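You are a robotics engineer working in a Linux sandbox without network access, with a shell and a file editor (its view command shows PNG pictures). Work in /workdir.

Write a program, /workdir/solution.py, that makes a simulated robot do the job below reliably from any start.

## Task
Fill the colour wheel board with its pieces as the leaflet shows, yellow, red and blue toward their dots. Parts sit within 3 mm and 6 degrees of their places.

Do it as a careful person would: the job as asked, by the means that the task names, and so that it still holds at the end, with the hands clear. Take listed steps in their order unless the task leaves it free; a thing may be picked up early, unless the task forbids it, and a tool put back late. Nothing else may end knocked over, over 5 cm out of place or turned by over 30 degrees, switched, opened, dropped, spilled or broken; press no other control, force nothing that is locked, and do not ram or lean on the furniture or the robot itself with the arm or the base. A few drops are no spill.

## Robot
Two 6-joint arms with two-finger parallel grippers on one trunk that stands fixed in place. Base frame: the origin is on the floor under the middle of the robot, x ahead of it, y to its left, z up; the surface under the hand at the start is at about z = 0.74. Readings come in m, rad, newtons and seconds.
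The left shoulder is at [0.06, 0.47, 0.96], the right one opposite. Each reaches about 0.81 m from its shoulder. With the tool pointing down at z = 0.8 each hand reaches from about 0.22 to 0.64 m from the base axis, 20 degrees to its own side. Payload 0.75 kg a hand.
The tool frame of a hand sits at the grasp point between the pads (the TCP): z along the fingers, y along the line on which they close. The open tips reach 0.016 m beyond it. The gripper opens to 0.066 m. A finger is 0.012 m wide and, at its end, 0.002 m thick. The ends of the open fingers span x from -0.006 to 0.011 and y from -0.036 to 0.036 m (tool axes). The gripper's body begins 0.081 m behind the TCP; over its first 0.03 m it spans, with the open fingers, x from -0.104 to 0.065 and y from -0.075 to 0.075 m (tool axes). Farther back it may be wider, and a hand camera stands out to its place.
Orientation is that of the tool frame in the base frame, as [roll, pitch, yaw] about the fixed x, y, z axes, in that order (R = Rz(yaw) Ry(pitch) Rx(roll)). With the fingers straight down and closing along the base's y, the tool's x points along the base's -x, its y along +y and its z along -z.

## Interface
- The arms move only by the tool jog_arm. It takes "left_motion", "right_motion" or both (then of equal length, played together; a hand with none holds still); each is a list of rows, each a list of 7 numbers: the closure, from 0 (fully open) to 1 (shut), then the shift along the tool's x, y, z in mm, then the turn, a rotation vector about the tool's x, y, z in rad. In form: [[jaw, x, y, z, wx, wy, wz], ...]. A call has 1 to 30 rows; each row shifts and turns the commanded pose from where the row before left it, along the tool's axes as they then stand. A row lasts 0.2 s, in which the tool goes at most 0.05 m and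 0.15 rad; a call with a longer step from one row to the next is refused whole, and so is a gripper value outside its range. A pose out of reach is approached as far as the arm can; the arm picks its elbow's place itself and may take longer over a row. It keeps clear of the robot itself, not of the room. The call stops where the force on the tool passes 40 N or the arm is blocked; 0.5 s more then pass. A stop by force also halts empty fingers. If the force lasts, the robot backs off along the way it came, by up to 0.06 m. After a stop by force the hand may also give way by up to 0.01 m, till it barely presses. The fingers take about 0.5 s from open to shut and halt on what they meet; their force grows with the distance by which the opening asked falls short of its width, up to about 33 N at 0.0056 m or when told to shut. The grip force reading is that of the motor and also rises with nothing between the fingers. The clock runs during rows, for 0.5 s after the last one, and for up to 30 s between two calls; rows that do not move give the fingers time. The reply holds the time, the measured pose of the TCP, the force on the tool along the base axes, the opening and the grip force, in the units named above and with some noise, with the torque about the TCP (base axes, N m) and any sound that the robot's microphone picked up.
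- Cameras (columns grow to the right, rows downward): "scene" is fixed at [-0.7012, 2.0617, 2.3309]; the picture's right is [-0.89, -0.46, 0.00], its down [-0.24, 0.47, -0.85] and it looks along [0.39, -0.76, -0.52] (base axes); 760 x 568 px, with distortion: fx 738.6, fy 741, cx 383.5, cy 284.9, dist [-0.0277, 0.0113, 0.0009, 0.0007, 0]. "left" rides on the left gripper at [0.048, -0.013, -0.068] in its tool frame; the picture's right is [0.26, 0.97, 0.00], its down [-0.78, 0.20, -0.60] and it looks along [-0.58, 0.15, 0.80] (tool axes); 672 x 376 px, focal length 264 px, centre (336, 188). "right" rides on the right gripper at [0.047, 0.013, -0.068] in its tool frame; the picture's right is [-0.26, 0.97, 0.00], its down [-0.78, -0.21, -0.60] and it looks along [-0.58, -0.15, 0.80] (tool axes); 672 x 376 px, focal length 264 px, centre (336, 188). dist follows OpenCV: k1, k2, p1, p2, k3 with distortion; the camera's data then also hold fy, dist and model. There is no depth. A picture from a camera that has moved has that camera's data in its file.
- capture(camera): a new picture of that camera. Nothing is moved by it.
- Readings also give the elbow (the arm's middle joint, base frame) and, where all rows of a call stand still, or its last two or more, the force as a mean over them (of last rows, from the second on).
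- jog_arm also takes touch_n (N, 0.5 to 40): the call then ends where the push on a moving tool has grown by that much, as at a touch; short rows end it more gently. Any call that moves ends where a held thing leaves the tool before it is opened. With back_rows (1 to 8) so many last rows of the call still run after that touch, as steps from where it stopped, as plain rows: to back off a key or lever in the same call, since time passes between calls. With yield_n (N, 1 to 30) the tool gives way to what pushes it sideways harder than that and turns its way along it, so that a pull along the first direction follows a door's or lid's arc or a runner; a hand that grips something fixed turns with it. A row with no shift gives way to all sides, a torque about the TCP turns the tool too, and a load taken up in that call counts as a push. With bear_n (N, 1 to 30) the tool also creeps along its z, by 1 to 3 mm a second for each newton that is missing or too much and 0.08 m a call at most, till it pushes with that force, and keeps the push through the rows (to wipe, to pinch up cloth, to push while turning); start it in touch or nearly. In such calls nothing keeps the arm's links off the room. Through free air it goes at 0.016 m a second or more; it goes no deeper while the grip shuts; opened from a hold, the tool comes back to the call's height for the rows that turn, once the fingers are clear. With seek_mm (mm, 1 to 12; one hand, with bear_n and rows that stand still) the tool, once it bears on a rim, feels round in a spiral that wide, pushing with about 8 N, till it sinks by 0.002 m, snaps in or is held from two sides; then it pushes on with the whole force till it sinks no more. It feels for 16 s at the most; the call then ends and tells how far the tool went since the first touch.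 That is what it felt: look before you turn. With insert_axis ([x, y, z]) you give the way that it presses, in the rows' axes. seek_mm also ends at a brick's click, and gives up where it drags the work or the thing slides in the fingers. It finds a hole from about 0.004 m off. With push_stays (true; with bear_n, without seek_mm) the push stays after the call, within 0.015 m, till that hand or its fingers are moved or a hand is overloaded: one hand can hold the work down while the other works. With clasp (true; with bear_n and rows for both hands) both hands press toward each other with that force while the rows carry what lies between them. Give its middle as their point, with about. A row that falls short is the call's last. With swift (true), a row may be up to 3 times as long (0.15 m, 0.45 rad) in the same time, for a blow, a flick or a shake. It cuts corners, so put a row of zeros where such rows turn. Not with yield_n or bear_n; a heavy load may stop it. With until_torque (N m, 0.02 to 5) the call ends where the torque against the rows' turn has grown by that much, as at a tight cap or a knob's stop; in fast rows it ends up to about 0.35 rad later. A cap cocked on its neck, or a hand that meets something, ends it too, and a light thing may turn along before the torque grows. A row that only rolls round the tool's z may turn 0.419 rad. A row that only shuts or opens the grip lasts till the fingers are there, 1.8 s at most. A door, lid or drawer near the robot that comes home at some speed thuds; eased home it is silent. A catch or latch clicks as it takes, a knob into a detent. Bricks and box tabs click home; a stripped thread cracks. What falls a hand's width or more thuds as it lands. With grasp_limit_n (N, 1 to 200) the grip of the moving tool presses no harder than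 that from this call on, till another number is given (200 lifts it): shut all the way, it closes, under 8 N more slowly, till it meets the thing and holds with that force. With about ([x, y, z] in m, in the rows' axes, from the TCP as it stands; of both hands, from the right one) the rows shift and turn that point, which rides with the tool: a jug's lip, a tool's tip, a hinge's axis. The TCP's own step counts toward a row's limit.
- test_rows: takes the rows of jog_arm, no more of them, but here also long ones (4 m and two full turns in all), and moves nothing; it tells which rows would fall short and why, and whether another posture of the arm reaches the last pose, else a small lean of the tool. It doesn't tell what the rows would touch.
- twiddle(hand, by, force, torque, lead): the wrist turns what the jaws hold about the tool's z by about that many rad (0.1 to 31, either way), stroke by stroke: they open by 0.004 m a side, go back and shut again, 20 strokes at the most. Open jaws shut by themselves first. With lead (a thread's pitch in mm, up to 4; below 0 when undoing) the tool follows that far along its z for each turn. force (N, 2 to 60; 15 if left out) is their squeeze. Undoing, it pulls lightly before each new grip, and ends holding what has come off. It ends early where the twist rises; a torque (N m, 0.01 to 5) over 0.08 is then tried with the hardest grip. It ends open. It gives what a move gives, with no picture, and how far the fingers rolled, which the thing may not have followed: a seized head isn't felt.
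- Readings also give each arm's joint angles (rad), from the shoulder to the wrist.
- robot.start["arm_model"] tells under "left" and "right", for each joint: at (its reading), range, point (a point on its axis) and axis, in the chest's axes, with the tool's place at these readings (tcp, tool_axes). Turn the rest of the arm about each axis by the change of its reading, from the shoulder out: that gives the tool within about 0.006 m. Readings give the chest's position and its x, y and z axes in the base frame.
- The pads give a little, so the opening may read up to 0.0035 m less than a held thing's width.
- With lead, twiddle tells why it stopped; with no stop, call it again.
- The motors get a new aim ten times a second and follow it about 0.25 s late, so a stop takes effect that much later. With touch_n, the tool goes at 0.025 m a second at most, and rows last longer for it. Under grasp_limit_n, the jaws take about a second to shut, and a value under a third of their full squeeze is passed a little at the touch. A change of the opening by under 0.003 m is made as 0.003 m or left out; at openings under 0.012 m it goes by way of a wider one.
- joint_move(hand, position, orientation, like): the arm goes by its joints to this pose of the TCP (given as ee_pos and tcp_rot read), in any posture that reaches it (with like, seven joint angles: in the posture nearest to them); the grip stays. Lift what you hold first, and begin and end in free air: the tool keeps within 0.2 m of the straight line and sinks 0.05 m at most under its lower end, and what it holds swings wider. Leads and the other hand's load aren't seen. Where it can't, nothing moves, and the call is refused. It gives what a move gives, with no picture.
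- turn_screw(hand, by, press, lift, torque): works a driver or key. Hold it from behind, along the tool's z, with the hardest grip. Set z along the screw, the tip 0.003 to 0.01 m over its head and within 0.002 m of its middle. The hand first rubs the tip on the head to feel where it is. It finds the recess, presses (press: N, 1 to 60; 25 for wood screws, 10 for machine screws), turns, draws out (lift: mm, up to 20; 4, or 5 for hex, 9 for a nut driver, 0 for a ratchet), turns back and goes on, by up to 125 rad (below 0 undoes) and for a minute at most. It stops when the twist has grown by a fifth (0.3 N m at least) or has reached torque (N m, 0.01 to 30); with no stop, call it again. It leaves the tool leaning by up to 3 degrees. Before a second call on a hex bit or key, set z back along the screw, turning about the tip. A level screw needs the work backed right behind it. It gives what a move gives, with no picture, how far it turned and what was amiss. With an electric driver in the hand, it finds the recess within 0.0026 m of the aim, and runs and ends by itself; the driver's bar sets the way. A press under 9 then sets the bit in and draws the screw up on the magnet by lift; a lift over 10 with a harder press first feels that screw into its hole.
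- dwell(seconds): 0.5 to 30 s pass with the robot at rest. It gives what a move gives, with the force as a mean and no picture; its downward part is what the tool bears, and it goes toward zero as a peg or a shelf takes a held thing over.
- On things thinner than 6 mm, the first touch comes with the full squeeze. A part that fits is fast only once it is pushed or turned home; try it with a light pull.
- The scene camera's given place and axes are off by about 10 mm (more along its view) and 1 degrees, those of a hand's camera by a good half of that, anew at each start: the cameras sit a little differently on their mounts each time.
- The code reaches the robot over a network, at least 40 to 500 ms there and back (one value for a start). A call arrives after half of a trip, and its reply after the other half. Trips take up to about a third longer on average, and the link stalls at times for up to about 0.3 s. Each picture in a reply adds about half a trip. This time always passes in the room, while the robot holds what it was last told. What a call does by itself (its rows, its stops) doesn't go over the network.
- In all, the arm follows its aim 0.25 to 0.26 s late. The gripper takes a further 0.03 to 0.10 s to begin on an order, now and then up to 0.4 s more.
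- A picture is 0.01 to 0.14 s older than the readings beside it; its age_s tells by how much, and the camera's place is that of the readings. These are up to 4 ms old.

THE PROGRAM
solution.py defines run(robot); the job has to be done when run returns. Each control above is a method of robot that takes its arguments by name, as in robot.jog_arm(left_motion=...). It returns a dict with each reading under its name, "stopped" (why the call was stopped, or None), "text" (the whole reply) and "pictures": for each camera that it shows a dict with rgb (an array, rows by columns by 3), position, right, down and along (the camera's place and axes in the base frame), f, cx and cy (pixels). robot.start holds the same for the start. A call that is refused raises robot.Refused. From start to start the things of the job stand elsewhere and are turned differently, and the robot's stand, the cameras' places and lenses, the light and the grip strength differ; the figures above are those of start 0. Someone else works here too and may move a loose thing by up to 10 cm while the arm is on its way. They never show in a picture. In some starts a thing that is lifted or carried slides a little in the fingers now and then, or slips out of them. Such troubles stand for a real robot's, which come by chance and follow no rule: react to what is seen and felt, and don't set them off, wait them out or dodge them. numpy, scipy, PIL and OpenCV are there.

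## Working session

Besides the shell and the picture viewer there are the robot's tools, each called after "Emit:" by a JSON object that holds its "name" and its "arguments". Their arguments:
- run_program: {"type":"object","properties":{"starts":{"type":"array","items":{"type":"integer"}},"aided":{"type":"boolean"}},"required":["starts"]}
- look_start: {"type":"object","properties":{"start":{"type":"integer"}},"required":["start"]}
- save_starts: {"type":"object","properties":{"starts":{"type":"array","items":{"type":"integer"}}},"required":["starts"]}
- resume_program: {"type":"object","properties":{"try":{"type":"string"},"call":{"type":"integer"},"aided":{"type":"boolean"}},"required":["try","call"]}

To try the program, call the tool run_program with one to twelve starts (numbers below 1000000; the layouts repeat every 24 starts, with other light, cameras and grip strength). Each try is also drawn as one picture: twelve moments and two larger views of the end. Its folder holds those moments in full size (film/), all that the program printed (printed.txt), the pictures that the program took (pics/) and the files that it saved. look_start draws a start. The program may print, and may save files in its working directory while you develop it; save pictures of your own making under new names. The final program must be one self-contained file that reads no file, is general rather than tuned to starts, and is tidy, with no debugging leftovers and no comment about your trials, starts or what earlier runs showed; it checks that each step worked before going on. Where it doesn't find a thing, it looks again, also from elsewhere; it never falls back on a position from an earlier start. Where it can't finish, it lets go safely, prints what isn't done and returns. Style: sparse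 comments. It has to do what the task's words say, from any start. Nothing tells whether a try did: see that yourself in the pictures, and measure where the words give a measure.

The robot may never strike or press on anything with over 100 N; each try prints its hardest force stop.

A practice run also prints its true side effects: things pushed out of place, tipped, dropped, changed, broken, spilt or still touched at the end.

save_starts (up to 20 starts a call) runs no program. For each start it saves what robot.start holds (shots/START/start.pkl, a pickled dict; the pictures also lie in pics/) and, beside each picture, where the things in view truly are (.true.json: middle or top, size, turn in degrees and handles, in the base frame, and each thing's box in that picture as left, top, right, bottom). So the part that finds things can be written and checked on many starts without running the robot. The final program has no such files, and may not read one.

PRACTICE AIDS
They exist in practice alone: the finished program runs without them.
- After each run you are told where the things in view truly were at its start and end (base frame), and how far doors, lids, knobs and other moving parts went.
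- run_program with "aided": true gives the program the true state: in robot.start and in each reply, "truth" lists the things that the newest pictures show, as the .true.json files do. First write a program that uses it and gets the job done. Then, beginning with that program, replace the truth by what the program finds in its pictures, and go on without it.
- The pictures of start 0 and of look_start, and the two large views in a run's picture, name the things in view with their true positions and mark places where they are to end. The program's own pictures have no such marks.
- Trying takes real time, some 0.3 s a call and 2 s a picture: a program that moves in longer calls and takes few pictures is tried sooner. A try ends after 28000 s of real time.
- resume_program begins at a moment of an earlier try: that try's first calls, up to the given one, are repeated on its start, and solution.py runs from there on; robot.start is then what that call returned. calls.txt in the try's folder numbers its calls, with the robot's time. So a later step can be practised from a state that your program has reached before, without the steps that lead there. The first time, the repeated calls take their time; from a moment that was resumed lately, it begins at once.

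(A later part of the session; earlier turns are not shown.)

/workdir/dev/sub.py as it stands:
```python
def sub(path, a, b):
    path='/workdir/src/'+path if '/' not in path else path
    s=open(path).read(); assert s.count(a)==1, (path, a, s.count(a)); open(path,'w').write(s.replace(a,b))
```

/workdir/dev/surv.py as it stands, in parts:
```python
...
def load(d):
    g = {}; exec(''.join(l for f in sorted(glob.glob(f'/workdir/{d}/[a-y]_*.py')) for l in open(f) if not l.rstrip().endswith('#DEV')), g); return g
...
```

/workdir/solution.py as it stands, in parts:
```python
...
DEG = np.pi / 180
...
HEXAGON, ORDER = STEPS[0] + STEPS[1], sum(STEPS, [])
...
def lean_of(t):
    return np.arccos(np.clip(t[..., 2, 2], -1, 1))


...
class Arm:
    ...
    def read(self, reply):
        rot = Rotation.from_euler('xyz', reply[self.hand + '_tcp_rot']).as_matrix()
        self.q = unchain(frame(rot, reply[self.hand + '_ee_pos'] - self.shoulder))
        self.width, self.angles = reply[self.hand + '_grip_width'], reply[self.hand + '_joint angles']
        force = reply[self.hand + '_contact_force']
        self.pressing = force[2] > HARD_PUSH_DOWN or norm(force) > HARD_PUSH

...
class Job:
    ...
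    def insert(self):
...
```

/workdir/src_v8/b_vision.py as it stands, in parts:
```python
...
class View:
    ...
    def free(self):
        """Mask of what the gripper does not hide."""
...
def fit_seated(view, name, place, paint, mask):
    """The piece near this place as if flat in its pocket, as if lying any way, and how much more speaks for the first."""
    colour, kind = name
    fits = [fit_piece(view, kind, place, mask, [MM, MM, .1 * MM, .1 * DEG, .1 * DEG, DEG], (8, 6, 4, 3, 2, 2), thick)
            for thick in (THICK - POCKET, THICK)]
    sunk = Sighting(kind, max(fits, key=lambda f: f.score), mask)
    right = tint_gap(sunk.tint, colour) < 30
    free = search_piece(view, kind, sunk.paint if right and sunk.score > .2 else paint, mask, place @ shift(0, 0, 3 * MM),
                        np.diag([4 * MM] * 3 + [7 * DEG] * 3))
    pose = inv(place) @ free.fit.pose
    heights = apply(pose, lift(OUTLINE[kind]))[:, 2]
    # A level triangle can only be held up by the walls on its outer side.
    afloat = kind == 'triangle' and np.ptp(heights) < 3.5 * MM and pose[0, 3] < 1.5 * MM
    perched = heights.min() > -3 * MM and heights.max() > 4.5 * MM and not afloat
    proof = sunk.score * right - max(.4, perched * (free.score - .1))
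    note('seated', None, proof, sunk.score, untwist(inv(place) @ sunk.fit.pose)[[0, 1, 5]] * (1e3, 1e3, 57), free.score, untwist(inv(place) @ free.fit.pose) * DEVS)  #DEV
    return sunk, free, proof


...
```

```bash
cd /workdir && cat > dev/tr.py <<'E'
import pickle,sys
log=pickle.load(open(f'runs/{sys.argv[1]}/log.pkl','rb'))
for k in map(int,sys.argv[2:]):
    r=log[k][2]
    print(k,log[k][0],[(t['name'],t['centre'],t['yaw'],t['tilt']) for t in r.get('truth') or [] if 'triangle' in t['name'] or 'kite' in t['name']])
E
python dev/tr.py 039_start6024 226 230 234 236 267 273 402; grep -h "seated" runs/0[23]*/notes.txt | awk '$3<0' | wc -l; grep -h "seated" runs/0[23]*/notes.txt | wc -l; sed -n 1,60p src/a_geom.py
```

```text
226 capture [('yellow kite', [0.482, -0.1, 0.768], -90.0, 0), ('red kite', [0.428, -0.131, 0.768], 149.0, 0), ('blue kite', [0.429, -0.069, 0.768], 31.0, 0), ('orange triangle', [0.472, -0.147, 0.768], -150.0, 0)]
230 capture [('yellow kite', [0.482, -0.1, 0.768], -90.0, 0), ('red kite', [0.428, -0.131, 0.768], 149.0, 0), ('blue kite', [0.429, -0.069, 0.768], 31.0, 0), ('orange triangle', [0.472, -0.147, 0.768], -150.0, 0)]
234 capture [('yellow kite', [0.482, -0.1, 0.768], -90.0, 0), ('red kite', [0.428, -0.131, 0.768], 149.0, 0), ('blue kite', [0.429, -0.069, 0.768], 31.0, 0), ('orange triangle', [0.472, -0.147, 0.768], -150.0, 0)]
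236 capture [('yellow kite', [0.482, -0.1, 0.768], -90.0, 0), ('red kite', [0.428, -0.131, 0.768], 149.0, 0), ('blue kite', [0.429, -0.069, 0.768], 31.0, 0), ('orange triangle', [0.472, -0.147, 0.768], -150.0, 0)]
267 capture [('yellow kite', [0.481, -0.101, 0.773], -91.0, 11), ('red kite', [0.427, -0.131, 0.773], 149.0, 10), ('blue kite', [0.428, -0.074, 0.768], 33.0, 0), ('orange triangle', [0.473, -0.145, 0.768], -151.0, 0)]
273 capture [('yellow kite', [0.481, -0.101, 0.773], -91.0, 11), ('red kite', [0.427, -0.131, 0.773], 149.0, 10), ('blue kite', [0.428, -0.074, 0.768], 33.0, 0), ('orange triangle', [0.473, -0.145, 0.768], -151.0, 0)]
402 capture [('yellow kite', [0.481, -0.1, 0.768], -90.0, 0), ('red kite', [0.427, -0.131, 0.768], 149.0, 0), ('blue kite', [0.426, -0.069, 0.768], 30.0, 0), ('orange triangle', [0.472, -0.147, 0.768], -150.0, 0)]
69
854
"""Fill the colour wheel board with its 18 pieces, in the leaflet's order."""
import itertools
from collections import Counter

import cv2
import numpy as np
from numpy.linalg import norm
from scipy.optimize import linear_sum_assignment
from scipy.spatial.transform import Rotation

MM = 1e-3
DEG = np.pi / 180
UP = np.array([0., 0., 1.])

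TABLE_Z, STAND_FRONT, STAND_TOP = .74, .2, .86

# The board's frame lies in its top face, x toward the yellow dot.
BOARD_H = 21.5 * MM
POCKET = 6 * MM
RIM_R, RING_OUT, RING_IN, WALL, HEXAGON_R, DOT_R = np.array([126.3, 110.2, 78.5, 1.6, 72.1, 119]) * MM

# A piece's frame lies in its top face, z along the knob, x away from the board's middle.
THICK, KNOB_R, KNOB_H = 9 * MM, 6.4 * MM, 16 * MM
PIECE_Z, BOARD_Z = TABLE_Z + THICK, TABLE_Z + BOARD_H
OUTLINE = {
    'segment': np.array([(15.38, 9.5), (12.39, 26.55), (-17.58, 18.61), (-15.78, 6.29),
                         (-15.78, -6.29), (-17.58, -18.61), (12.39, -26.55), (15.38, -9.5)]) * MM,
    'kite': np.array([(41.1, 0), (-11.75, 30.5), (-29.35, 0), (-11.75, -30.5)]) * MM,
    'triangle': np.array([(23, 0), (-11.5, 59.5), (-11.5, -59.5)]) * MM}
SEAT_R = {'segment': 94 * MM, 'kite': 30.2 * MM, 'triangle': 48.2 * MM}

# Clockwise from the yellow dot, 30 degrees apart, with the hue of each paint.
HUE = {'yellow': 55, 'amber': 40, 'orange': 23.5, 'vermilion': 9, 'red': -3, 'magenta': -36,
       'violet': -86, 'indigo': -117, 'blue': -140, 'turquoise': -174, 'green': 129, 'lime': 75}
STEPS = [[(colour, kind) for colour in colours.split()] for kind, colours in (
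    ('triangle', 'green violet orange'), ('kite', 'blue red yellow'), ('segment', 'blue red yellow'),
    ('segment', 'green violet orange'), ('segment', 'lime turquoise indigo magenta vermilion amber'))]
HEXAGON, ORDER = STEPS[0] + STEPS[1], sum(STEPS, [])


def turn(v):
    return Rotation.from_rotvec(np.asarray(v, float)).as_matrix()


def about(axis, angle):
    i, j = (axis + 1) % 3, (axis + 2) % 3
    out = np.zeros(np.shape(angle) + (3, 3))
    out[..., axis, axis] = 1
    out[..., i, i] = out[..., j, j] = np.cos(angle)
    out[..., j, i], out[..., i, j] = np.sin(angle), -np.sin(angle)
    return out


def frame(rot=np.eye(3), pos=(0, 0, 0)):
    rot, pos = np.asarray(rot), np.asarray(pos)
    out = np.zeros(np.broadcast_shapes(rot.shape[:-2], pos.shape[:-1]) + (4, 4))
    out[..., :3, :3], out[..., :3, 3], out[..., 3, 3] = rot, pos, 1
    return out
```

```bash
cd /workdir && grep "seated" runs/0[23]*/notes.txt | awk '$3<0.0' | sed 's/runs.//; s/.notes.txt//' | cut -c1-150
```

```text
024_start2172:189 seated -0.1504 0.2496 [-0.8  2.1 -0.2] 0.2466 [0.  0.8 0.7 0.  2.2 0.3]
024_start2172:191 seated -0.05838 0.6632 [-0.8 -0.6 -0.1] 0.8216 [-1.8 -2.6  4.3 -1.9  0.2 -0.5]
024_start2172:351 seated -0.06214 0.3379 [ 2.9 -1.1  0.1] 0.4372 [-2.9 -2.8 -3.  -7.8 16.4 -7.1]
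024_start2172:353 seated -0.03228 0.4685 [ 0.7 -0.6 -0.3] 0.6007 [ 0.3  0.5  9.1 -5.5 21.4  0.8]
024_start2172:357 seated -0.2436 0.2296 [ 0.8  0.3 -0.2] 0.5732 [ 0.3  0.7 11.3 -6.5  2.5 -0.9]
024_start2900:217 seated -0.04382 0.7328 [0.4 1.3 0.4] 0.8767 [-0.2  1.6  3.4 -1.  -1.7  0.1]
024_start2900:526 seated -0.1378 0.6936 [ 0.7  0.3 -0.1] 0.9314 [ 0.1  0.2  3.7 -1.7  0.3 -0.1]
029_start2900:197 seated -0.004414 0.7196 [ 1.4  0.1 -0.1] 0.824 [ 0.7 -0.2  3.6  0.8 -2.1  0.5]
029_start3140:375 seated -0.09647 0.3035 [ 0.2  0.  -0.2] 0.2773 [-0.9  1.4 -2.8  1.  -0.8 -0.8]
029_start3140:527 seated -0.134 0.266 [ 0.6  0.2 -0.4] 0.3271 [-0.7  2.4 -1.7  4.   2.2 -0.7]
029_start3261:214 seated -0.1469 0.6641 [ 0.8  0.6 -0.3] 0.9111 [ 0.9 -0.2  4.3 -1.6  0.9 -0.3]
029_start3261:216 seated -0.1007 0.6303 [ 0.6 -0.2  0. ] 0.831 [-0.   1.4  6.4  0.3  0.3 -0.2]
029_start3261:309 seated -0.1397 0.3856 [0.7 0.2 0.3] 0.6253 [  0.9   2.2   4.6   0.7 -16.2  -1.4]
029_start3261:313 seated -0.05119 0.3488 [ 2.7  0.7 -0. ] 0.4563 [  0.4   2.9   6.   -1.3 -18.7  -0.3]
029_start3261:315 seated -0.2149 0.4591 [ 2.9 -0.2 -0.5] 0.774 [  1.4   1.8   7.3   0.5 -13.8  -2.2]
029_start3261:661 seated -0.2103 0.2491 [-0.  -0.1  1. ] 0.5594 [-1.6 -1.6  6.6 11.5 -7.2  0.3]
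029_start3261:663 seated -0.1026 0.3709 [ 0.1 -1.5 -0.6] 0.5735 [-1.6  2.4  6.4 11.9 -7.7  1.4]
029_start3261:665 seated -0.2162 0.4241 [-0.1 -0.1  0.2] 0.7403 [-1.3  3.1  5.7 10.4 -8.4  1.7]
029_start3261:667 seated -0.1153 0.3892 [-0.6 -2.4  0.6] 0.6045 [-1.   1.8  6.2 11.  -7.5  2.8]
029_start3261:717 seated -0.1528 0.3194 [ 0.6 -0.2  0.8] 0.5723 [-0.5 -0.8  5.6 12.3 -7.6 -0.8]
029_start3261:719 seated -0.08645 0.3644 [ 0.3 -1.2 -0.4] 0.5508 [-1.5  2.1  6.8 11.4 -8.  -0.1]
029_start3261:721 seated -0.2107 0.4272 [-0.5  0.8  0. ] 0.7379 [-1.   3.   5.5 10.4 -9.   0.3]
029_start3261:723 seated -0.1721 0.3709 [-1.  -2.3  0.1] 0.643 [-0.8  1.5  6.5 11.3 -8.6  0.1]
029_start3382:241 seated -0.1069 0.6861 [ 0.8 -0.1 -0.2] 0.893 [ 0.3 -0.6  4.6  1.9  0.6  0.5]
029_start3382:547 seated -0.1325 0.6537 [ 0.8 -0.1 -0.1] 0.8862 [ 0.2 -0.6  5.1  1.9  0.4  0.7]
029_start3503:539 seated -0.02962 0.7382 [0.5 0.7 0.1] 0.8678 [ 0.8 -0.4  3.8  2.2  2.   0.3]
029_start3624:239 seated -0.05264 0.7109 [ 0.4  0.6 -0.2] 0.8635 [ 0.6 -0.5  3.8  2.6  1.9  0.1]
029_start3624:576 seated -0.008467 0.7846 [0.5 0.2 0.2] 0.8931 [0.5 0.  1.2 2.8 2.4 0.2]
029_start3624:578 seated -0.05812 0.7095 [ 0.4  0.6 -0.3] 0.8677 [ 0.6 -0.5  4.1  2.7  1.9  0.1]
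039_start2172:139 seated -0.1416 0.2584 [-0.4  0.8  0.4] 0.274 [-0.8  2.5 -1.8  1.7  0.3  0.6]
039_start2172:230 seated -0.1401 0.6784 [ 0.1 -0.7  0.8] 0.9185 [-0.6 -0.4  4.2  0.8  1.1  0.7]
039_start5250:155 seated -0.2007 0.1993 [-0.3  1.5 -0.2] 0.2148 [  5.1  11.6  -0.3 -42.4   5.9   7.8]
039_start5250:453 seated -0.1882 0.2118 [0.1 0.1 0.1] 0.4638 [ -1.3   2.1   7.2 -22.4 -10.9  -0.1]
039_start5250:610 seated -0.2032 0.1968 [-0.3 -0.4  0.6] 0.275 [ 1.1 -0.8  6.4  0.4  9.5  0.4]
039_start5250:621 seated -0.1462 0.2538 [ 0.1 -1.1 -0.3] 0.2673 [-0.1 -1.6  1.7  0.  -1.2 -0.4]
039_start6017:131 seated -0.0456 0.5947 [ 0.7  0.4 -0.4] 0.7403 [ 0.8  0.   3.   1.9 -0.4 -0. ]
039_start6017:225 seated -0.0128 0.7637 [ 0.2 -0.2  0.3] 0.8765 [ 0.  -0.4  2.3  2.5  1.7  0.4]
039_start6017:227 seated -0.1102 0.6443 [ 0.8 -0.1 -0.3] 0.8545 [ 0.1 -0.5  4.7  2.1  0.4  0.5]
039_start6017:528 seated -0.2567 0.4331 [ 0.  -2.  -0.4] 0.7898 [  3.1  -1.2   4.8   1.  -16.9  -2.8]
039_start6017:532 seated -0.08967 0.3958 [ 2.6 -1.6  0.5] 0.5854 [  1.9   0.    6.8   2.2 -14.   -2.6]
039_start6017:534 seated -0.07449 0.4164 [-0.1 -0.1  0.1] 0.5909 [  3.   -1.    5.3  -1.  -15.8  -3.1]
039_start6017:568 seated -0.001556 0.7573 [ 0.2 -0.2  0.2] 0.8589 [ 0.1 -0.3  2.2  2.3  1.6  0.3]
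039_start6017:570 seated -0.1779 0.571 [ 0.2 -0.   0.8] 0.849 [ 0.  -0.7  5.2  2.1 -0.2  0.5]
039_start6023:231 seated -0.04276 0.7091 [ 0.5 -0.3  0.1] 0.8518 [ 0.2 -0.1  2.4 -4.1  2.1 -0.5]
039_start6023:583 seated -0.02896 0.6922 [ 0.2 -0.2  0.1] 0.8212 [-0.   0.1  2.3 -4.6  1.8 -0.4]
039_start6024:230 seated -0.03201 0.7235 [ 0.5  0.4 -0.1] 0.8555 [ 0.6 -0.6  3.8  2.8  1.7  0.3]
039_start6024:232 seated -0.08458 0.6401 [ 0.5 -0.1 -0.4] 0.8247 [-0.3 -0.2  5.   2.1  0.9  0.7]
039_start6024:236 seated -0.03891 0.6448 [ 0.5  0.8 -0. ] 0.7837 [ 0.8 -0.1  3.2  3.1  2.2  0.2]
039_start6024:267 seated -0.1061 0.6052 [-1.1  2.5  2.8] 0.8113 [-1.7  3.4  4.7  2.3 -2.8  3.6]
039_start6024:279 seated -0.05453 0.3455 [-0.2 -0.7 -0.1] 0.6476 [-2.7  1.1 -2.9  0.7 -2.4  4.2]
039_start6024:279 seated -0.2932 0.5436 [ 0.1 -1.2 -0.2] 0.9368 [ 0.3 -0.1  6.4 -4.4  8.  -1.2]
039_start6024:281 seated -0.3003 0.4845 [ 0.3 -0.8 -0.7] 0.8848 [ 0.2 -0.6  6.1 -6.4  8.5 -0.5]
039_start6024:283 seated -0.2326 0.5016 [-0.9  0.  -1.5] 0.8342 [ 0.3 -0.4  4.9 -6.6  8.6 -0.8]
039_start6024:285 seated -0.3765 0.4706 [ 0.5 -0.8 -0.3] 0.9471 [ 0.2 -0.2  6.4 -5.6  9.1 -0.9]
039_start6024:285 seated -0.2006 0.5981 [0.8 0.  0.1] 0.8987 [-0.1  0.4  7.2  8.   8.4 -0.7]
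039_start6024:287 seated -0.1835 0.472 [1.4 0.4 0.1] 0.7555 [ 0.2  0.1  5.9  7.4  6.9 -0.4]
039_start6024:289 seated -0.2532 0.482 [ 1.   0.3 -0. ] 0.8351 [ 0.4  0.2  6.8  8.2  7.7 -0.5]
039_start6024:291 seated -0.1751 0.4968 [ 0.4  0.9 -0.8] 0.772 [ 0.8  0.1  4.4  6.8  6.1 -0.9]
039_start6024:402 seated -0.04235 0.7231 [ 0.5  0.4 -0.1] 0.8654 [ 0.5 -0.6  3.6  2.8  1.6  0.3]
039_start6024:404 seated -0.1032 0.647 [ 0.5 -0.1 -0.4] 0.8502 [-0.2 -0.3  4.4  1.9  1.2  0.7]
039_start6024:406 seated -0.0201 0.7647 [0.5 0.5 0.4] 0.8848 [0.4 0.5 1.8 3.5 1.1 0.6]
039_start6024:727 seated -0.007767 0.6652 [ 0.5  0.5 -0.1] 0.773 [ 0.6 -0.6  4.1  2.7  2.2  0.4]
039_start6024:729 seated -0.1266 0.6178 [ 0.7 -0.  -0.5] 0.8444 [-0.1 -0.4  5.3  1.8  0.9  0.5]
039_start6024:731 seated -0.02845 0.7499 [0.4 0.1 0.3] 0.8784 [ 0.3  0.3  2.3  3.5 -0.6  0.5]
039_start6052:230 seated -0.03853 0.6884 [ 0.5  0.3 -0. ] 0.8269 [ 0.2  0.8  3.6 -1.   2.4 -0.4]
039_start6052:232 seated -0.04167 0.5356 [1.  0.3 0.3] 0.6773 [ 0.2  0.   3.6  5.2 -3.   0.9]
039_start6052:400 seated -0.1907 0.2093 [ 0.1  0.  -0. ] 0.1797 [-1.1  1.1 -2.4 -4.1  2.8  2.3]
039_start6052:548 seated -0.0435 0.6919 [ 0.6  0.2 -0.1] 0.8354 [ 0.3  0.7  3.7 -0.4  2.2 -0.5]
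039_start6052:550 seated -0.07206 0.5246 [0.8 0.2 0.2] 0.6967 [ 0.1 -0.1  3.8  4.8  0.1  0.7]
```

```bash
cd /workdir && cat > dev/perch.py <<'E'
import pickle,sys,glob,os
for f in sorted(glob.glob('runs/*/log.pkl')):
    if f<'runs/011': continue
    try: log=pickle.load(open(f,'rb'))
    except Exception as e: continue
    seen=set(); n=0
    for k,(nm,kw,r) in enumerate(log):
        if not isinstance(r,dict) or not r.get('truth'): continue
        n+=1
        if min(r.get('left_grip_width',1),r.get('right_grip_width',1))<.02: continue
        for t in r['truth']:
            if t['name'].split()[-1] in('kite','triangle','segment') and t['centre'][2]>.7695 :
                key=(t['name'],t['centre'][2],t['tilt'])
                if key not in seen: seen.add(key); print(f[5:-8],k,*key)
    if n: print('--',f,n,flush=True)
E
OMP_NUM_THREADS=1 timeout 560 python dev/perch.py | head -120
```

```text
-- runs/011_start0/log.pkl 39
-- runs/011_start12/log.pkl 39
-- runs/011_start17/log.pkl 39
-- runs/011_start22/log.pkl 39
-- runs/011_start3/log.pkl 39
-- runs/011_start5/log.pkl 39
012_start0 47 green triangle 0.816 3
012_start0 50 green triangle 0.781 2
012_start0 60 green triangle 0.77 4
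012_start0 73 violet triangle 0.817 3
012_start0 76 violet triangle 0.783 3
012_start0 82 violet triangle 0.77 2
012_start0 94 orange triangle 0.819 1
012_start0 96 orange triangle 0.82 2
012_start0 98 orange triangle 0.784 1
012_start0 108 orange triangle 0.771 3
012_start0 121 blue kite 0.815 0
012_start0 136 blue kite 0.817 1
012_start0 138 blue kite 0.818 4
012_start0 145 blue kite 0.789 4
012_start0 155 blue kite 0.772 6
012_start0 169 red kite 0.818 1
012_start0 181 red kite 0.811 1
012_start0 183 red kite 0.815 5
012_start0 186 red kite 0.786 5
012_start0 210 yellow kite 0.815 1
012_start0 224 yellow kite 0.817 0
012_start0 226 yellow kite 0.819 5
012_start0 228 yellow kite 0.787 6
012_start0 238 yellow kite 0.774 10
012_start0 238 orange triangle 0.771 11
012_start0 240 yellow kite 0.775 11
012_start0 249 blue segment 0.822 1
012_start0 251 blue segment 0.819 7
012_start0 253 blue segment 0.783 7
012_start0 263 blue segment 0.772 14
012_start0 277 red segment 0.816 1
012_start0 279 red segment 0.822 7
012_start0 282 red segment 0.785 6
012_start0 304 yellow segment 0.821 0
012_start0 317 yellow segment 0.817 1
012_start0 319 yellow segment 0.817 7
012_start0 322 yellow segment 0.784 7
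012_start0 332 yellow segment 0.775 1
012_start0 334 yellow segment 0.775 0
012_start0 344 green segment 0.819 1
012_start0 346 green segment 0.818 7
012_start0 348 green segment 0.786 7
012_start0 358 green segment 0.771 4
012_start0 369 violet segment 0.821 1
012_start0 371 violet segment 0.819 6
012_start0 374 violet segment 0.785 6
012_start0 384 violet segment 0.77 4
012_start0 397 orange segment 0.811 1
012_start0 399 orange segment 0.818 7
012_start0 401 orange segment 0.787 7
012_start0 408 orange segment 0.776 1
012_start0 408 blue kite 0.772 7
012_start0 410 orange segment 0.775 14
012_start0 421 lime segment 0.815 1
012_start0 423 lime segment 0.821 7
012_start0 425 lime segment 0.787 7
012_start0 435 yellow segment 0.773 11
012_start0 435 lime segment 0.773 4
012_start0 447 turquoise segment 0.818 1
012_start0 449 turquoise segment 0.82 7
012_start0 452 turquoise segment 0.783 8
012_start0 462 turquoise segment 0.771 5
012_start0 473 indigo segment 0.822 1
012_start0 475 indigo segment 0.819 7
012_start0 477 indigo segment 0.785 7
012_start0 487 indigo segment 0.77 4
012_start0 499 magenta segment 0.822 1
012_start0 501 magenta segment 0.821 7
012_start0 503 magenta segment 0.787 6
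012_start0 513 magenta segment 0.776 3
012_start0 525 vermilion segment 0.822 1
012_start0 527 vermilion segment 0.82 7
012_start0 529 vermilion segment 0.784 7
012_start0 534 vermilion segment 0.77 3
012_start0 546 amber segment 0.821 0
012_start0 559 amber segment 0.815 1
012_start0 561 amber segment 0.818 7
012_start0 564 yellow segment 0.776 3
012_start0 564 amber segment 0.784 3
012_start0 574 amber segment 0.783 4
012_start0 574 orange segment 0.775 17
012_start0 576 yellow segment 0.775 16
012_start0 576 amber segment 0.776 21
-- runs/012_start0/log.pkl 579
012_start22 100 orange triangle 0.818 0
012_start22 102 orange triangle 0.821 2
012_start22 104 orange triangle 0.784 1
012_start22 109 orange triangle 0.77 1
012_start22 122 blue kite 0.822 1
012_start22 124 blue kite 0.817 5
012_start22 129 blue kite 0.788 4
012_start22 150 red kite 0.82 1
012_start22 152 red kite 0.819 6
012_start22 156 red kite 0.79 5
012_start22 177 yellow kite 0.819 0
012_start22 179 yellow kite 0.819 5
012_start22 182 yellow kite 0.79 5
012_start22 204 blue segment 0.819 1
012_start22 206 blue segment 0.821 7
012_start22 208 blue segment 0.784 7
012_start22 218 blue segment 0.773 5
012_start22 231 red segment 0.82 1
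012_start22 233 red segment 0.82 8
012_start22 235 red segment 0.787 7
012_start22 245 red segment 0.77 5
012_start22 257 yellow segment 0.818 0
012_start22 259 yellow segment 0.821 7
012_start22 262 yellow segment 0.784 7
012_start22 284 green segment 0.823 1
012_start22 297 green segment 0.821 1
012_start22 299 green segment 0.819 7
012_start22 302 green segment 0.784 7
012_start22 308 green segment 0.773 19
012_start22 320 violet segment 0.815 1Traceback (most recent call last):
  File "/workdir/dev/perch.py", line 15, in <module>
    if n: print('--',f,n,flush=True)
          ~~~~~^^^^^^^^^^^^^^^^^^^^^
BrokenPipeError: [Errno 32] Broken pipe
Exception ignored on flushing sys.stdout:
BrokenPipeError: [Errno 32] Broken pipe
```

```bash
cd /workdir && grep -n "grip_width" src/*.py | head; python - <<'E'
import pickle
log=pickle.load(open('runs/039_start6024/log.pkl','rb'))
for k in (226,228,229,230): print(k,log[k][0],[x for x in log[k][2].keys()])
E
ls runs | tr '\n' ' '
```

```text
src/c_arm.py:91:        self.width, self.angles = reply[self.hand + '_grip_width'], reply[self.hand + '_joint angles']
226 capture ['stopped', 'text', 'taken', 'truth', 'pictures']
228 capture ['stopped', 'text', 'taken', 'truth', 'pictures']
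229 jog_arm ['stopped', 'text', 'time', 'left_ee_pos', 'left_tcp_rot', 'left_contact_force', 'left_wrist_torque', 'left_grip_width', 'left_grasp_force', 'left_joint angles', 'left_elbow', 'right_ee_pos', 'right_tcp_rot', 'right_contact_force', 'right_wrist_torque', 'right_grip_width', 'right_grasp_force', 'right_joint angles', 'right_elbow', "right joints allow a turn about the tool's z of", 'chest position', 'chest axes', 'truth', 'pictures']
230 capture ['stopped', 'text', 'taken', 'truth', 'pictures']
003_start5 004_start0 005_start0 006_start0 006_start24 007_start0 008_start0 008_start24 009_start0 010_start0 011_start0 011_start12 011_start17 011_start22 011_start3 011_start5 012_start0 012_start22 013_start0 013_start14 013_start18 013_start21 013_start5 013_start6 014_start14 014_start6 015_start14 017_start1 017_start14 017_start18 017_start21 017_start22 017_start23 017_start3 017_start7 018_start50 018_start52 018_start56 018_start57 018_start58 018_start59 018_start61 018_start63 019_start60 019_start64 019_start65 019_start67 019_start68 019_start69 019_start71 020_start1102 020_start240 020_start363 020_start486 020_start609 020_start734 020_start858 020_start981 021_start1201 021_start1322 021_start1444 021_start1565 021_start1687 021_start1808 021_start1930 021_start2051 022_start1444 023_start2172 023_start2293 023_start2415 023_start2536 023_start2657 023_start2779 023_start2900 023_start3023 024_start2172 024_start2900 025_start2900 026_start2900 027_start2900 028_start2900 029_start1444 029_start2172 029_start2900 029_start3140 029_start3261 029_start3382 029_start3503 029_start3624 030_start4800 030_start4875 030_start4950 030_start5025 030_start5100 030_start5175 030_start5250 030_start5325 039_start2172 039_start5250 039_start6016 039_start6017 039_start6023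 039_start6024 039_start6052 039_start6073 
```

```bash
cd /workdir && cat > dev/perch.py <<'E'
import pickle,sys,glob,os
for f in sorted(glob.glob('runs/*/log.pkl')):
    if f<'runs/013': continue
    try: log=pickle.load(open(f,'rb'))
    except Exception as e: continue
    seen=set(); n=0; w=1; out=[]
    for k,(nm,kw,r) in enumerate(log):
        if not isinstance(r,dict): continue
        if 'left_grip_width' in r: w=min(r['left_grip_width'],r['right_grip_width'])
        if not r.get('truth'): continue
        n+=1
        if w<.018: continue
        for t in r['truth']:
            if t['name'].split()[-1] in('kite','triangle') and t['centre'][2]>.7695 :
                key=(t['name'],t['centre'][2],t['tilt'])
                if key not in seen: seen.add(key); out.append(f'{k} {key[0]} {key[1]} {key[2]}')
    if out: print(f[5:-8],'; '.join(out),flush=True)
E
OMP_NUM_THREADS=1 timeout 560 python dev/perch.py | cut -c1-500
```

```text
013_start18 234 blue kite 0.844 133; 285 blue kite 0.843 133
039_start6024 259 yellow kite 0.773 11; 259 red kite 0.773 10; 316 yellow kite 0.773 13; 316 red kite 0.773 9
```

```bash
cd /workdir && python - <<'E'
import glob,re,numpy as np
rows=[]
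for f in glob.glob('runs/0[23]*/notes.txt'):
    for l in open(f):
        if ' seated ' in l:
            v=list(map(float,re.findall(r'-?\d+\.?\d*(?:e-?\d+)?',l)))
            if len(v)==13: rows.append(v)
r=np.array(rows); lean=np.hypot(r[:,10],r[:,11]); d=r[:,6]-r[:,2]
m=(lean<6)&(r[:,9]>2)&(r[:,2]>.45)
print(len(r),m.sum(),np.round(np.sort(d[m])[::-1],2))
E
```

```text
854 102 [ 0.34  0.31  0.29  0.28  0.28  0.26  0.25  0.24  0.24  0.24  0.24  0.23
  0.23  0.23  0.22  0.21  0.21  0.21  0.21  0.21  0.2   0.2   0.2   0.2
  0.19  0.19  0.19  0.19  0.18  0.18  0.18  0.18  0.18  0.17  0.17  0.17
  0.17  0.16  0.16  0.15  0.15  0.15  0.14  0.14  0.14  0.14  0.14  0.14
  0.14  0.14  0.14  0.13  0.13  0.13  0.13  0.13  0.13  0.13  0.13  0.13
  0.12  0.12  0.12  0.12  0.12  0.11  0.11  0.11  0.11  0.11  0.11  0.11
  0.11  0.11  0.1   0.1   0.1   0.1   0.1   0.1   0.09  0.09  0.09  0.09
  0.09  0.09  0.08  0.08  0.08  0.07  0.07  0.07  0.06  0.05  0.05  0.03
 -0.02 -0.06 -0.08 -0.08 -0.11 -0.15]
```

```bash
cd /workdir && cp -r src src_v8b_before 2>/dev/null; python - <<'E'
import sys; sys.path.insert(0,'dev')
from sub import sub
sub('b_vision.py',"""    proof = sunk.score * right - max(.4, perched * (free.score - .1))
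""","""    # In the hexagon its neighbours hide a piece's sides, so a slight rise is weak evidence.
    margin = .25 if name in HEXAGON and lean_of(pose) < 6 * DEG else .1
    proof = sunk.score * right - max(.4, perched * (free.score - margin))
""")
E
./build.sh && cp solution.py dev/final_v8.py && grep -n -i -E "DEV|note\(|truth|pickle|open\(|start[0-9]|trial|run [0-9]" solution.py; awk 'length>125' solution.py | wc -l; wc -l solution.py; python -m pyflakes solution.py 2>&1 | head; python - <<'E'
import ast,re
s=open('/workdir/solution.py').read(); t=ast.parse(s)
names=[n.name for n in ast.walk(t) if isinstance(n,(ast.FunctionDef,ast.ClassDef))]
for n in t.body:
    if isinstance(n,ast.Assign):
        for x in ast.walk(n):
            if isinstance(x,ast.Name) and isinstance(x.ctx,ast.Store): names.append(x.id)
print([n for n in set(names) if len(re.findall(r'\b'+n+r'\b',s))<2])
print(set(a for a in re.findall(r'self\.(\w+)',s) if len(re.findall(r'\.'+a+r'\b',s))<2))
E
```

```text
0
1743 solution.py
python3.13: No module named pyflakes
['run']
{'under', 'sight', 'advance', 'pick', 'find', 'glances', 'back_off', 'survey', 'relays', 'plan', 'enter', 'hover', 'RISE', 'set_aside', 'search', 'recount', 'inspect', 'find_board', 'insert', 'white_of', 'clear_mask'}
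```

```bash
cd /workdir && sed -n 60,420p solution.py
```

```text
def shift(x, y, z):
    return frame(pos=(x, y, z))


def flat(pos, yaw):
    return frame(about(2, yaw), pos)


def inv(t):
    rot = np.swapaxes(t[..., :3, :3], -1, -2)
    return frame(rot, -(rot @ t[..., :3, 3:])[..., 0])


def apply(t, points):
    return points @ np.swapaxes(t[..., :3, :3], -1, -2) + t[..., None, :3, 3]


def twist(x):
    return frame(turn(x[..., 3:]), x[..., :3])


def untwist(t):
    return np.concatenate([t[..., :3, 3], Rotation.from_matrix(t[..., :3, :3]).as_rotvec()], -1)


def yaw_of(t):
    return np.arctan2(t[..., 1, 0] - t[..., 0, 1], t[..., 0, 0] + t[..., 1, 1])


def lean_of(t):
    return np.arccos(np.clip(t[..., 2, 2], -1, 1))


def apart(a, b):
    return norm((a - b)[..., :2, 3], axis=-1)


def wrap(angle):
    return (angle + np.pi) % (2 * np.pi) - np.pi


def lift(xy, z=0.):
    xy = np.asarray(xy, float)
    return np.concatenate([xy, np.full(xy.shape[:-1] + (1,), z)], -1)


def circle(angles):
    return np.stack([np.cos(angles), np.sin(angles)], -1)


def grid(*axes):
    return np.stack(np.meshgrid(*axes, indexing='ij'), -1).reshape(-1, len(axes))


def span(half, step):
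    n = int(round(half / step))
    return np.arange(-n, n + 1) * step


def seat(name):
    """Pose of a piece in its pocket, in the board's frame."""
    colour, kind = name
    angle = -30 * DEG * list(HUE).index(colour)
    return flat(lift(SEAT_R[kind] * circle(angle), THICK - POCKET), angle)


# ---------------------------------------------------------------- pictures

FINGERTIP = np.array([2.3, 0, 16.5]) * MM
FINGER_PARTS = [np.array(part) * MM for part in (
    [(x, y, 16.5) for x in (-2.7, 7.3) for y in (0, 1.8)] + [(x, y, -38) for x in (-21.5, 18.5) for y in (5, 25.5)],
    [(x, y, z) for x, z in ((18, -35), (26, -41), (29, -48), (29, -60), (-30, -60), (-22, -35)) for y in (4, 27)])]
KNOB_BEVEL = 1.5 * MM
WOOD = .33 * np.exp(37j * DEG)
GLOW = .65 * WOOD
KNOB_HULL = np.vstack([lift(KNOB_R * circle(np.arange(12) * 30 * DEG), z) for z in (0, KNOB_H)])
BOARD_HULL = np.vstack([lift(RIM_R * circle(np.arange(36) * 10 * DEG), z) for z in (0, -BOARD_H)])


def nominal_mount(hand):
    s = 1 if hand == 'right' else -1
    axes = [[-.256 * s, -.7755, -.577], [.9667, -.2055 * s, -.1527 * s], [0, -.5969, .8023]]
    return frame(Rotation.from_matrix(axes).as_matrix(), (.0475, .013 * s, -.068))


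def body_hull(kind):
    return np.vstack([lift(OUTLINE[kind], z) for z in (0, -THICK)])


def chroma_of(rgb):
    r, g, b = np.moveaxis(rgb, -1, 0)
    return (r - .5 * (g + b) + .866j * (g - b)) / (np.maximum(np.maximum(r, g), b) + 12)


def likeness(chroma, paint):
    """1 where a colour is that paint in any light, 0 where it is not."""
    along = chroma / paint
    return np.clip(along.real, 0, 1) * np.exp(-(along.imag / (.4 * np.maximum(along.real, .2))) ** 2)


class View:
    """A hand camera's picture, white-balanced, with the arm's readings beside it."""

    def __init__(self, picture, arm):
        self.arm, self.q, self.width = arm, arm.q.copy(), arm.width
        self.f, self.centre = picture['f'], np.array([picture['cx'], picture['cy']]) - .5
        raw = cv2.GaussianBlur(np.asarray(picture['rgb'], np.float32), (0, 0), .6)
        self.size = np.array(raw.shape[1::-1])
        self.peak = raw.max(2)
        self.blank = np.float32((self.peak > 250) & (raw.min(2) > 150))
        self.im = raw / self.white_of(raw)
        self.lum = np.log(self.im[..., :2].mean(2) + 60)
        self.warm = (self.im[..., 0] - self.im[..., 2]) / (self.im.mean(2) + 40)

    def white_of(self, raw):
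        pixels = raw[::4, ::4].reshape(-1, 3)
        pixels = pixels[(pixels.min(1) > 100) & (pixels.max(1) < 250) & (abs(chroma_of(pixels / self.arm.white)) < .13)]
        if len(pixels) > 600:
            pixels = pixels[pixels.sum(1) >= np.median(pixels.sum(1))]
            self.arm.white = np.median(pixels / pixels.mean(1)[:, None], 0)
        return self.arm.white

    @property
    def pose(self):
        return self.arm.tool(self.q) @ self.arm.mount

    def pixels(self, points):
        return points[..., :2] / np.maximum(points[..., 2:], 4 * MM) * self.f + self.centre

    def project(self, pose, points):
        return self.pixels(apply(pose, points))

    def sample(self, image, uv):
        flat_uv = np.asarray(uv, np.float32).reshape(-1, 2)
        padded = np.zeros((len(flat_uv) // 1024 + 1, 1024, 2), np.float32)
        padded.reshape(-1, 2)[:len(flat_uv)] = flat_uv
        out = cv2.remap(image, padded, None, cv2.INTER_LINEAR, borderMode=cv2.BORDER_CONSTANT)
        return out.reshape((-1,) + image.shape[2:])[:len(flat_uv)].reshape(np.shape(uv)[:-1] + image.shape[2:])

    def cover(self, mask, pose, hull, grow=2):
        points = apply(pose, hull)
        if points[:, 2].max() > 10 * MM:
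            corners = cv2.convexHull(np.int32(np.clip(self.pixels(points), -8000, 8000) * 4))
            cv2.fillConvexPoly(mask, corners, 0, cv2.LINE_8, 2)
            cv2.polylines(mask, [corners], True, 0, 2 * grow, cv2.LINE_8, 2)

    def cover_piece(self, mask, pose, kind, grow=2):
        self.cover(mask, pose, body_hull(kind), grow)
        self.cover(mask, pose, KNOB_HULL, grow)

    def free(self):
        """Mask of what the gripper does not hide."""
        mask = np.zeros(self.im.shape[:2], np.float32)
        mask[2:-2, 2:-2] = 1
        for side, part in itertools.product((-1, 1), FINGER_PARTS):
            self.cover(mask, inv(self.arm.mount), (part + (0, self.width / 2, 0)) * (1, side, 1), 3)
        dark = cv2.morphologyEx(np.uint8(self.im.max(2) < 80), cv2.MORPH_OPEN, np.ones((15, 15)))
        dark[:self.size[1] * 2 // 3] = 0
        mask[cv2.dilate(dark, np.ones((9, 9))) > 0] = 0
        return mask


class Edges:
    """Points on an object's edges, with their directions, outward sides and how they show in a picture."""

    def __init__(self, points, along, outward, contrast, mask, weight=1.):
        self.points, self.along, self.outward = (np.asarray(a, float).reshape(-1, 3) for a in (points, along, outward))
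        self.contrast, self.mask, self.weight = contrast, mask, weight

    def moved(self, pose):
        rot = pose[:3, :3].T
        return Edges(apply(pose, self.points), self.along @ rot, self.outward @ rot, self.contrast, self.mask, self.weight)

    def shown(self, view, pose):
        points, rot = apply(pose, self.points), pose[:3, :3].T
        uv = view.pixels(points)
        normal = (view.pixels(points + 1e-4 * self.along @ rot) - uv)[:, ::-1] * (1, -1)
        normal /= norm(normal, axis=1)[:, None] + 1e-12
        normal *= np.sign(((view.pixels(points + 1e-4 * self.outward @ rot) - uv) * normal).sum(1))[:, None]
        seen = (points[:, 2] > 15 * MM) & (view.sample(self.mask, uv) > .9)
        return self.points[seen], uv[seen], normal[seen]

    def match(self, view, pose, reach):
        points, uv, normal = self.shown(view, pose)
        steps = span(reach + 2, .5)
        line = uv[:, None] + steps[:, None] * normal[:, None]
        contrast = self.contrast(line)[:, 1:-1]
        contrast = np.minimum(contrast, 2 + .3 * contrast)
        steps = steps[2:-2]
        best = np.clip((contrast * (1 - .5 * (steps / (reach + 1)) ** 2)).argmax(1), 1, len(steps) - 2)
        left, mid, right = (contrast[np.arange(len(best)), best + k] for k in (-1, 0, 1))
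        offset = steps[best] + .5 * np.clip(.5 * (left - right) / np.minimum(left - 2 * mid + right, -1e-6), -1, 1)
        strength = np.clip(mid - .2, 0, 1)
        # Where the picture is burnt out, a missing edge says little.
        weight = self.weight * (1 - .8 * view.sample(view.blank, uv) * (1 - strength))
        return points, uv + offset[:, None] * normal, normal, strength, weight


def fall_of(view, image, unit):
    def contrast(line):
        values = view.sample(image, line)
        return (values[:, :-2] - values[:, 2:]) / unit
    return contrast


def paint_edge(view, paint, glow=0., inner=False):
    """Where the paint ends, whatever shadow lies beyond; or, if inner, where it only changes its shade."""
    colour = 2 / 3 * (paint * np.exp(-2j * np.pi / 3 * np.arange(3))).real
    colour = np.float32(colour + 1 - colour.max())

    def contrast(line):
        rgb = view.sample(view.im, line)
        change = (rgb[:, :-2] - rgb[:, 2:]) / (3 + .012 * (rgb[:, :-2] + rgb[:, 2:]).max(2))[..., None]
        rgb = np.pad(rgb, ((0, 0), (5, 5), (0, 0)), 'edge')
        like = np.max([likeness(chroma_of(rgb), shade) for shade in {paint, paint + glow}], 0)
        if inner:
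            return .5 * norm(change, axis=2) * np.clip(2 * np.minimum(like[:, 2:-10], like[:, 10:-2]), 0, 1)
        beyond = (rgb[:, 12:] + 5) / norm(rgb[:, 12:] + 5, axis=2)[..., None]
        own = colour - (beyond @ colour)[..., None] * beyond
        return (change * own).sum(2) / np.maximum(norm(own, axis=2), .2) * np.clip(3 * like[:, 2:-10], .15, 1)
    return contrast


class Fit:
    """An object's pose in the camera's frame, found by drawing its edges onto those in the picture."""

    def __init__(self, view, start, model, sigma, reaches, prior=None):
        self.view, self.pose = view, start
        prior = start if prior is None else prior
        firmness = np.diag(1 / np.square(sigma)) if np.ndim(sigma) == 1 else sigma
        for reach in reaches:
            parts = [edges.match(view, self.pose, reach) for edges in model(self.pose)]
            points, found, normal, strength, weight = (np.concatenate(a) for a in zip(*parts))
            for _ in range(4):
                at = apply(self.pose, points)
                miss = ((view.pixels(at) - found) * normal).sum(1)
                slope = np.c_[normal, -(normal * at[:, :2]).sum(1) / at[:, 2]] * view.f / at[:, 2:] @ self.pose[:3, :3]
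                slope = np.c_[slope, np.cross(points, slope)]
                trust = weight * strength / (1 + (2.5 * miss / reach) ** 2) ** 2
                self.information = slope.T @ (slope * trust[:, None])
                pull = slope.T @ (trust * miss) + firmness @ untwist(inv(prior) @ self.pose)
                self.pose = self.pose @ twist(-np.linalg.solve(self.information + firmness, pull))
        self.support = (weight * strength * np.exp(-miss ** 2)).sum()
        self.score = self.support / max(weight.sum(), 1)

    @property
    def world(self):
        return self.view.pose @ self.pose


def fit_fingers(views):
    """Where the camera really sits on the hand, from the open fingers, which stay put in its pictures."""
    view, mount = views[0], views[0].arm.mount
    bright = np.sort([v.im.max(2) for v in views], 0)[-1 - len(views) // 4]
    lines = [((7.3, 1.8, 16.5), (14.7, 17.3, -19.5), (1, 1, .5), 20), ((7.3, 0, 16.5), (-2.7, 0, 16.5), (0, 0, 1), 8),
             ((-2.7, 0, 16.5), (-15.1, 3.4, -19.5), (-1, -1, 0), 20)]
    rows = np.vstack([np.array([(a + t * np.subtract(b, a) + (0, view.width / MM / 2, 0), np.subtract(b, a), out)
                                for t in np.linspace(.08, .92, n)]) * (1, side, 1)
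                      for side in (-1, 1) for a, b, out, n in lines])
    edges = Edges(rows[:, 0] * MM - FINGERTIP, rows[:, 1] / 10, rows[:, 2], fall_of(view, -bright, 15),
                  np.ones_like(bright))
    start = inv(mount) @ frame(pos=FINGERTIP)
    points, _, normal = edges.shown(view, start)
    dark = cv2.GaussianBlur(np.clip((150 - bright) / 60, 0, 1), (0, 0), 1)
    moves, score = grid(*[span(21 * MM, 1.5 * MM)] * 3), 0
    for point, step in zip(apply(start, points), 4 * normal):
        uv = view.pixels(point + moves)
        score += view.sample(dark, uv - step) - view.sample(dark, uv + step)
    start = frame(pos=moves[score.argmax()]) @ start
    return Fit(view, start, lambda _: [edges], [.01] * 3 + [.1 * DEG] * 3, (5, 3, 2, 2))


# ---------------------------------------------------------------- pieces

def depth_in(kind, points):
    """How far inside a piece's outline these points lie."""
    corners = np.float32(OUTLINE[kind] / MM)
    return np.array([cv2.pointPolygonTest(corners, tuple(p), True) for p in points / MM]) * MM


def border_of(corners):
    rows = np.array([(a + t * (b - a), (b - a) / norm(b - a)) for a, b in zip(corners, np.roll(corners, -1, 0))
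                     for t in np.linspace(0, 1, int(norm(b - a) / (2 * MM)) + 2)[1:-1]])
    return lift(rows[:, 0]), lift(rows[:, 1]), np.cross(lift(rows[:, 1]), UP)


def top_points(kind):
    points = grid(span(60 * MM, 2 * MM), span(60 * MM, 2 * MM))
    return lift(points[(depth_in(kind, points) > 2 * MM) & (norm(points, axis=1) > KNOB_R + 2 * MM)])


BORDER = {kind: border_of(corners) for kind, corners in OUTLINE.items()}
TOP_POINTS = {kind: top_points(kind) for kind in OUTLINE}
RING = lift(circle(np.arange(24) * 15 * DEG))


def piece_model(view, kind, paint, mask, thick=THICK):
    """Edges of a piece, of whose sides so much shows."""
    points, along, outward = BORDER[kind]
    # Light thrown back by the wood tints the sides.
    outer, foot, inner = paint_edge(view, paint), paint_edge(view, paint, GLOW), paint_edge(view, paint, GLOW, True)

    def model(pose):
        eye = inv(pose)[:3, 3]
        clear = mask.copy()
        view.cover(clear, pose, KNOB_HULL)
        side = ((eye - points) * outward).sum(1) / ((eye - points) ** 2).sum(1) * thick * view.f
        edges = [Edges(points[pick] - depth * UP, along[pick], outward[pick], contrast, clear)
                 for pick, depth, contrast in ((side < 0, 0, outer), (side > 3, 0, inner), (side >= 0, thick, foot))]
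        knob = KNOB_R * RING + np.where(RING @ eye < KNOB_R, KNOB_H - KNOB_BEVEL, 0)[:, None] * UP
        pick = depth_in(kind, (eye + (knob - eye) * eye[2] / (eye[2] - knob[:, 2:]) + 2 * MM * RING)[:, :2]) > 0
        return edges + [Edges(knob[pick], np.cross(UP, RING[pick]), -RING[pick], outer, mask)]
    return model


def top_of(view, pose, kind, mask):
    """Colours on a piece's top face, and how near each is to burning out at 255."""
    clear = mask.copy()
    view.cover(clear, pose, KNOB_HULL, 1)
    uv = view.project(pose, TOP_POINTS[kind])
    uv = uv[view.sample(clear, uv) > .9]
    if len(uv) < 10:
        return np.zeros((1, 3)), np.zeros(1)
    return view.sample(view.im, uv), view.sample(view.peak, uv)


def paint_of(rgb):
    chroma = chroma_of(rgb)
    return np.median(chroma.real) + 1j * np.median(chroma.imag) + 1e-6


def tint_of(rgb, peak):
    """A hue as a complex number, the longer the surer. Burnt out, amber and lime both look yellow."""
    sound = (peak < 240) & (abs(chroma_of(rgb)) > .12)
    rgb = rgb[sound] if sound.sum() > 5 else rgb
    hue = np.angle(paint_of(rgb)) / DEG
    # Warm paints look redder in the shade.
    hue += .04 * (200 - np.median(rgb.max(1))) * np.exp(-((hue - 30) / 30) ** 2)
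    return np.clip((sound.sum() - 5) / 25, .02, 1) * np.exp(1j * hue * DEG)


def hue_gap(chroma, colour):
    return abs(wrap(np.angle(chroma) - HUE[colour] * DEG)) / DEG


def tint_gap(tint, colour):
    """Degrees between a tint and a colour, less what an unsure tint may be off."""
    gap = hue_gap(tint, colour)
    return gap - min(.75 * gap, 22) * max(1 - abs(tint), 0)


def fit_piece(view, kind, start, mask, sigma, reaches, thick=THICK):
    paint = paint_of(top_of(view, start, kind, mask)[0])
    return Fit(view, start, piece_model(view, kind, paint, mask, thick), sigma, reaches)


class Sighting:
    """A piece in one picture. score tells how well its outline fits, weight how far it is to be trusted."""

    def __init__(self, kind, fit, mask, shape=1., maybe_wood=True):
```

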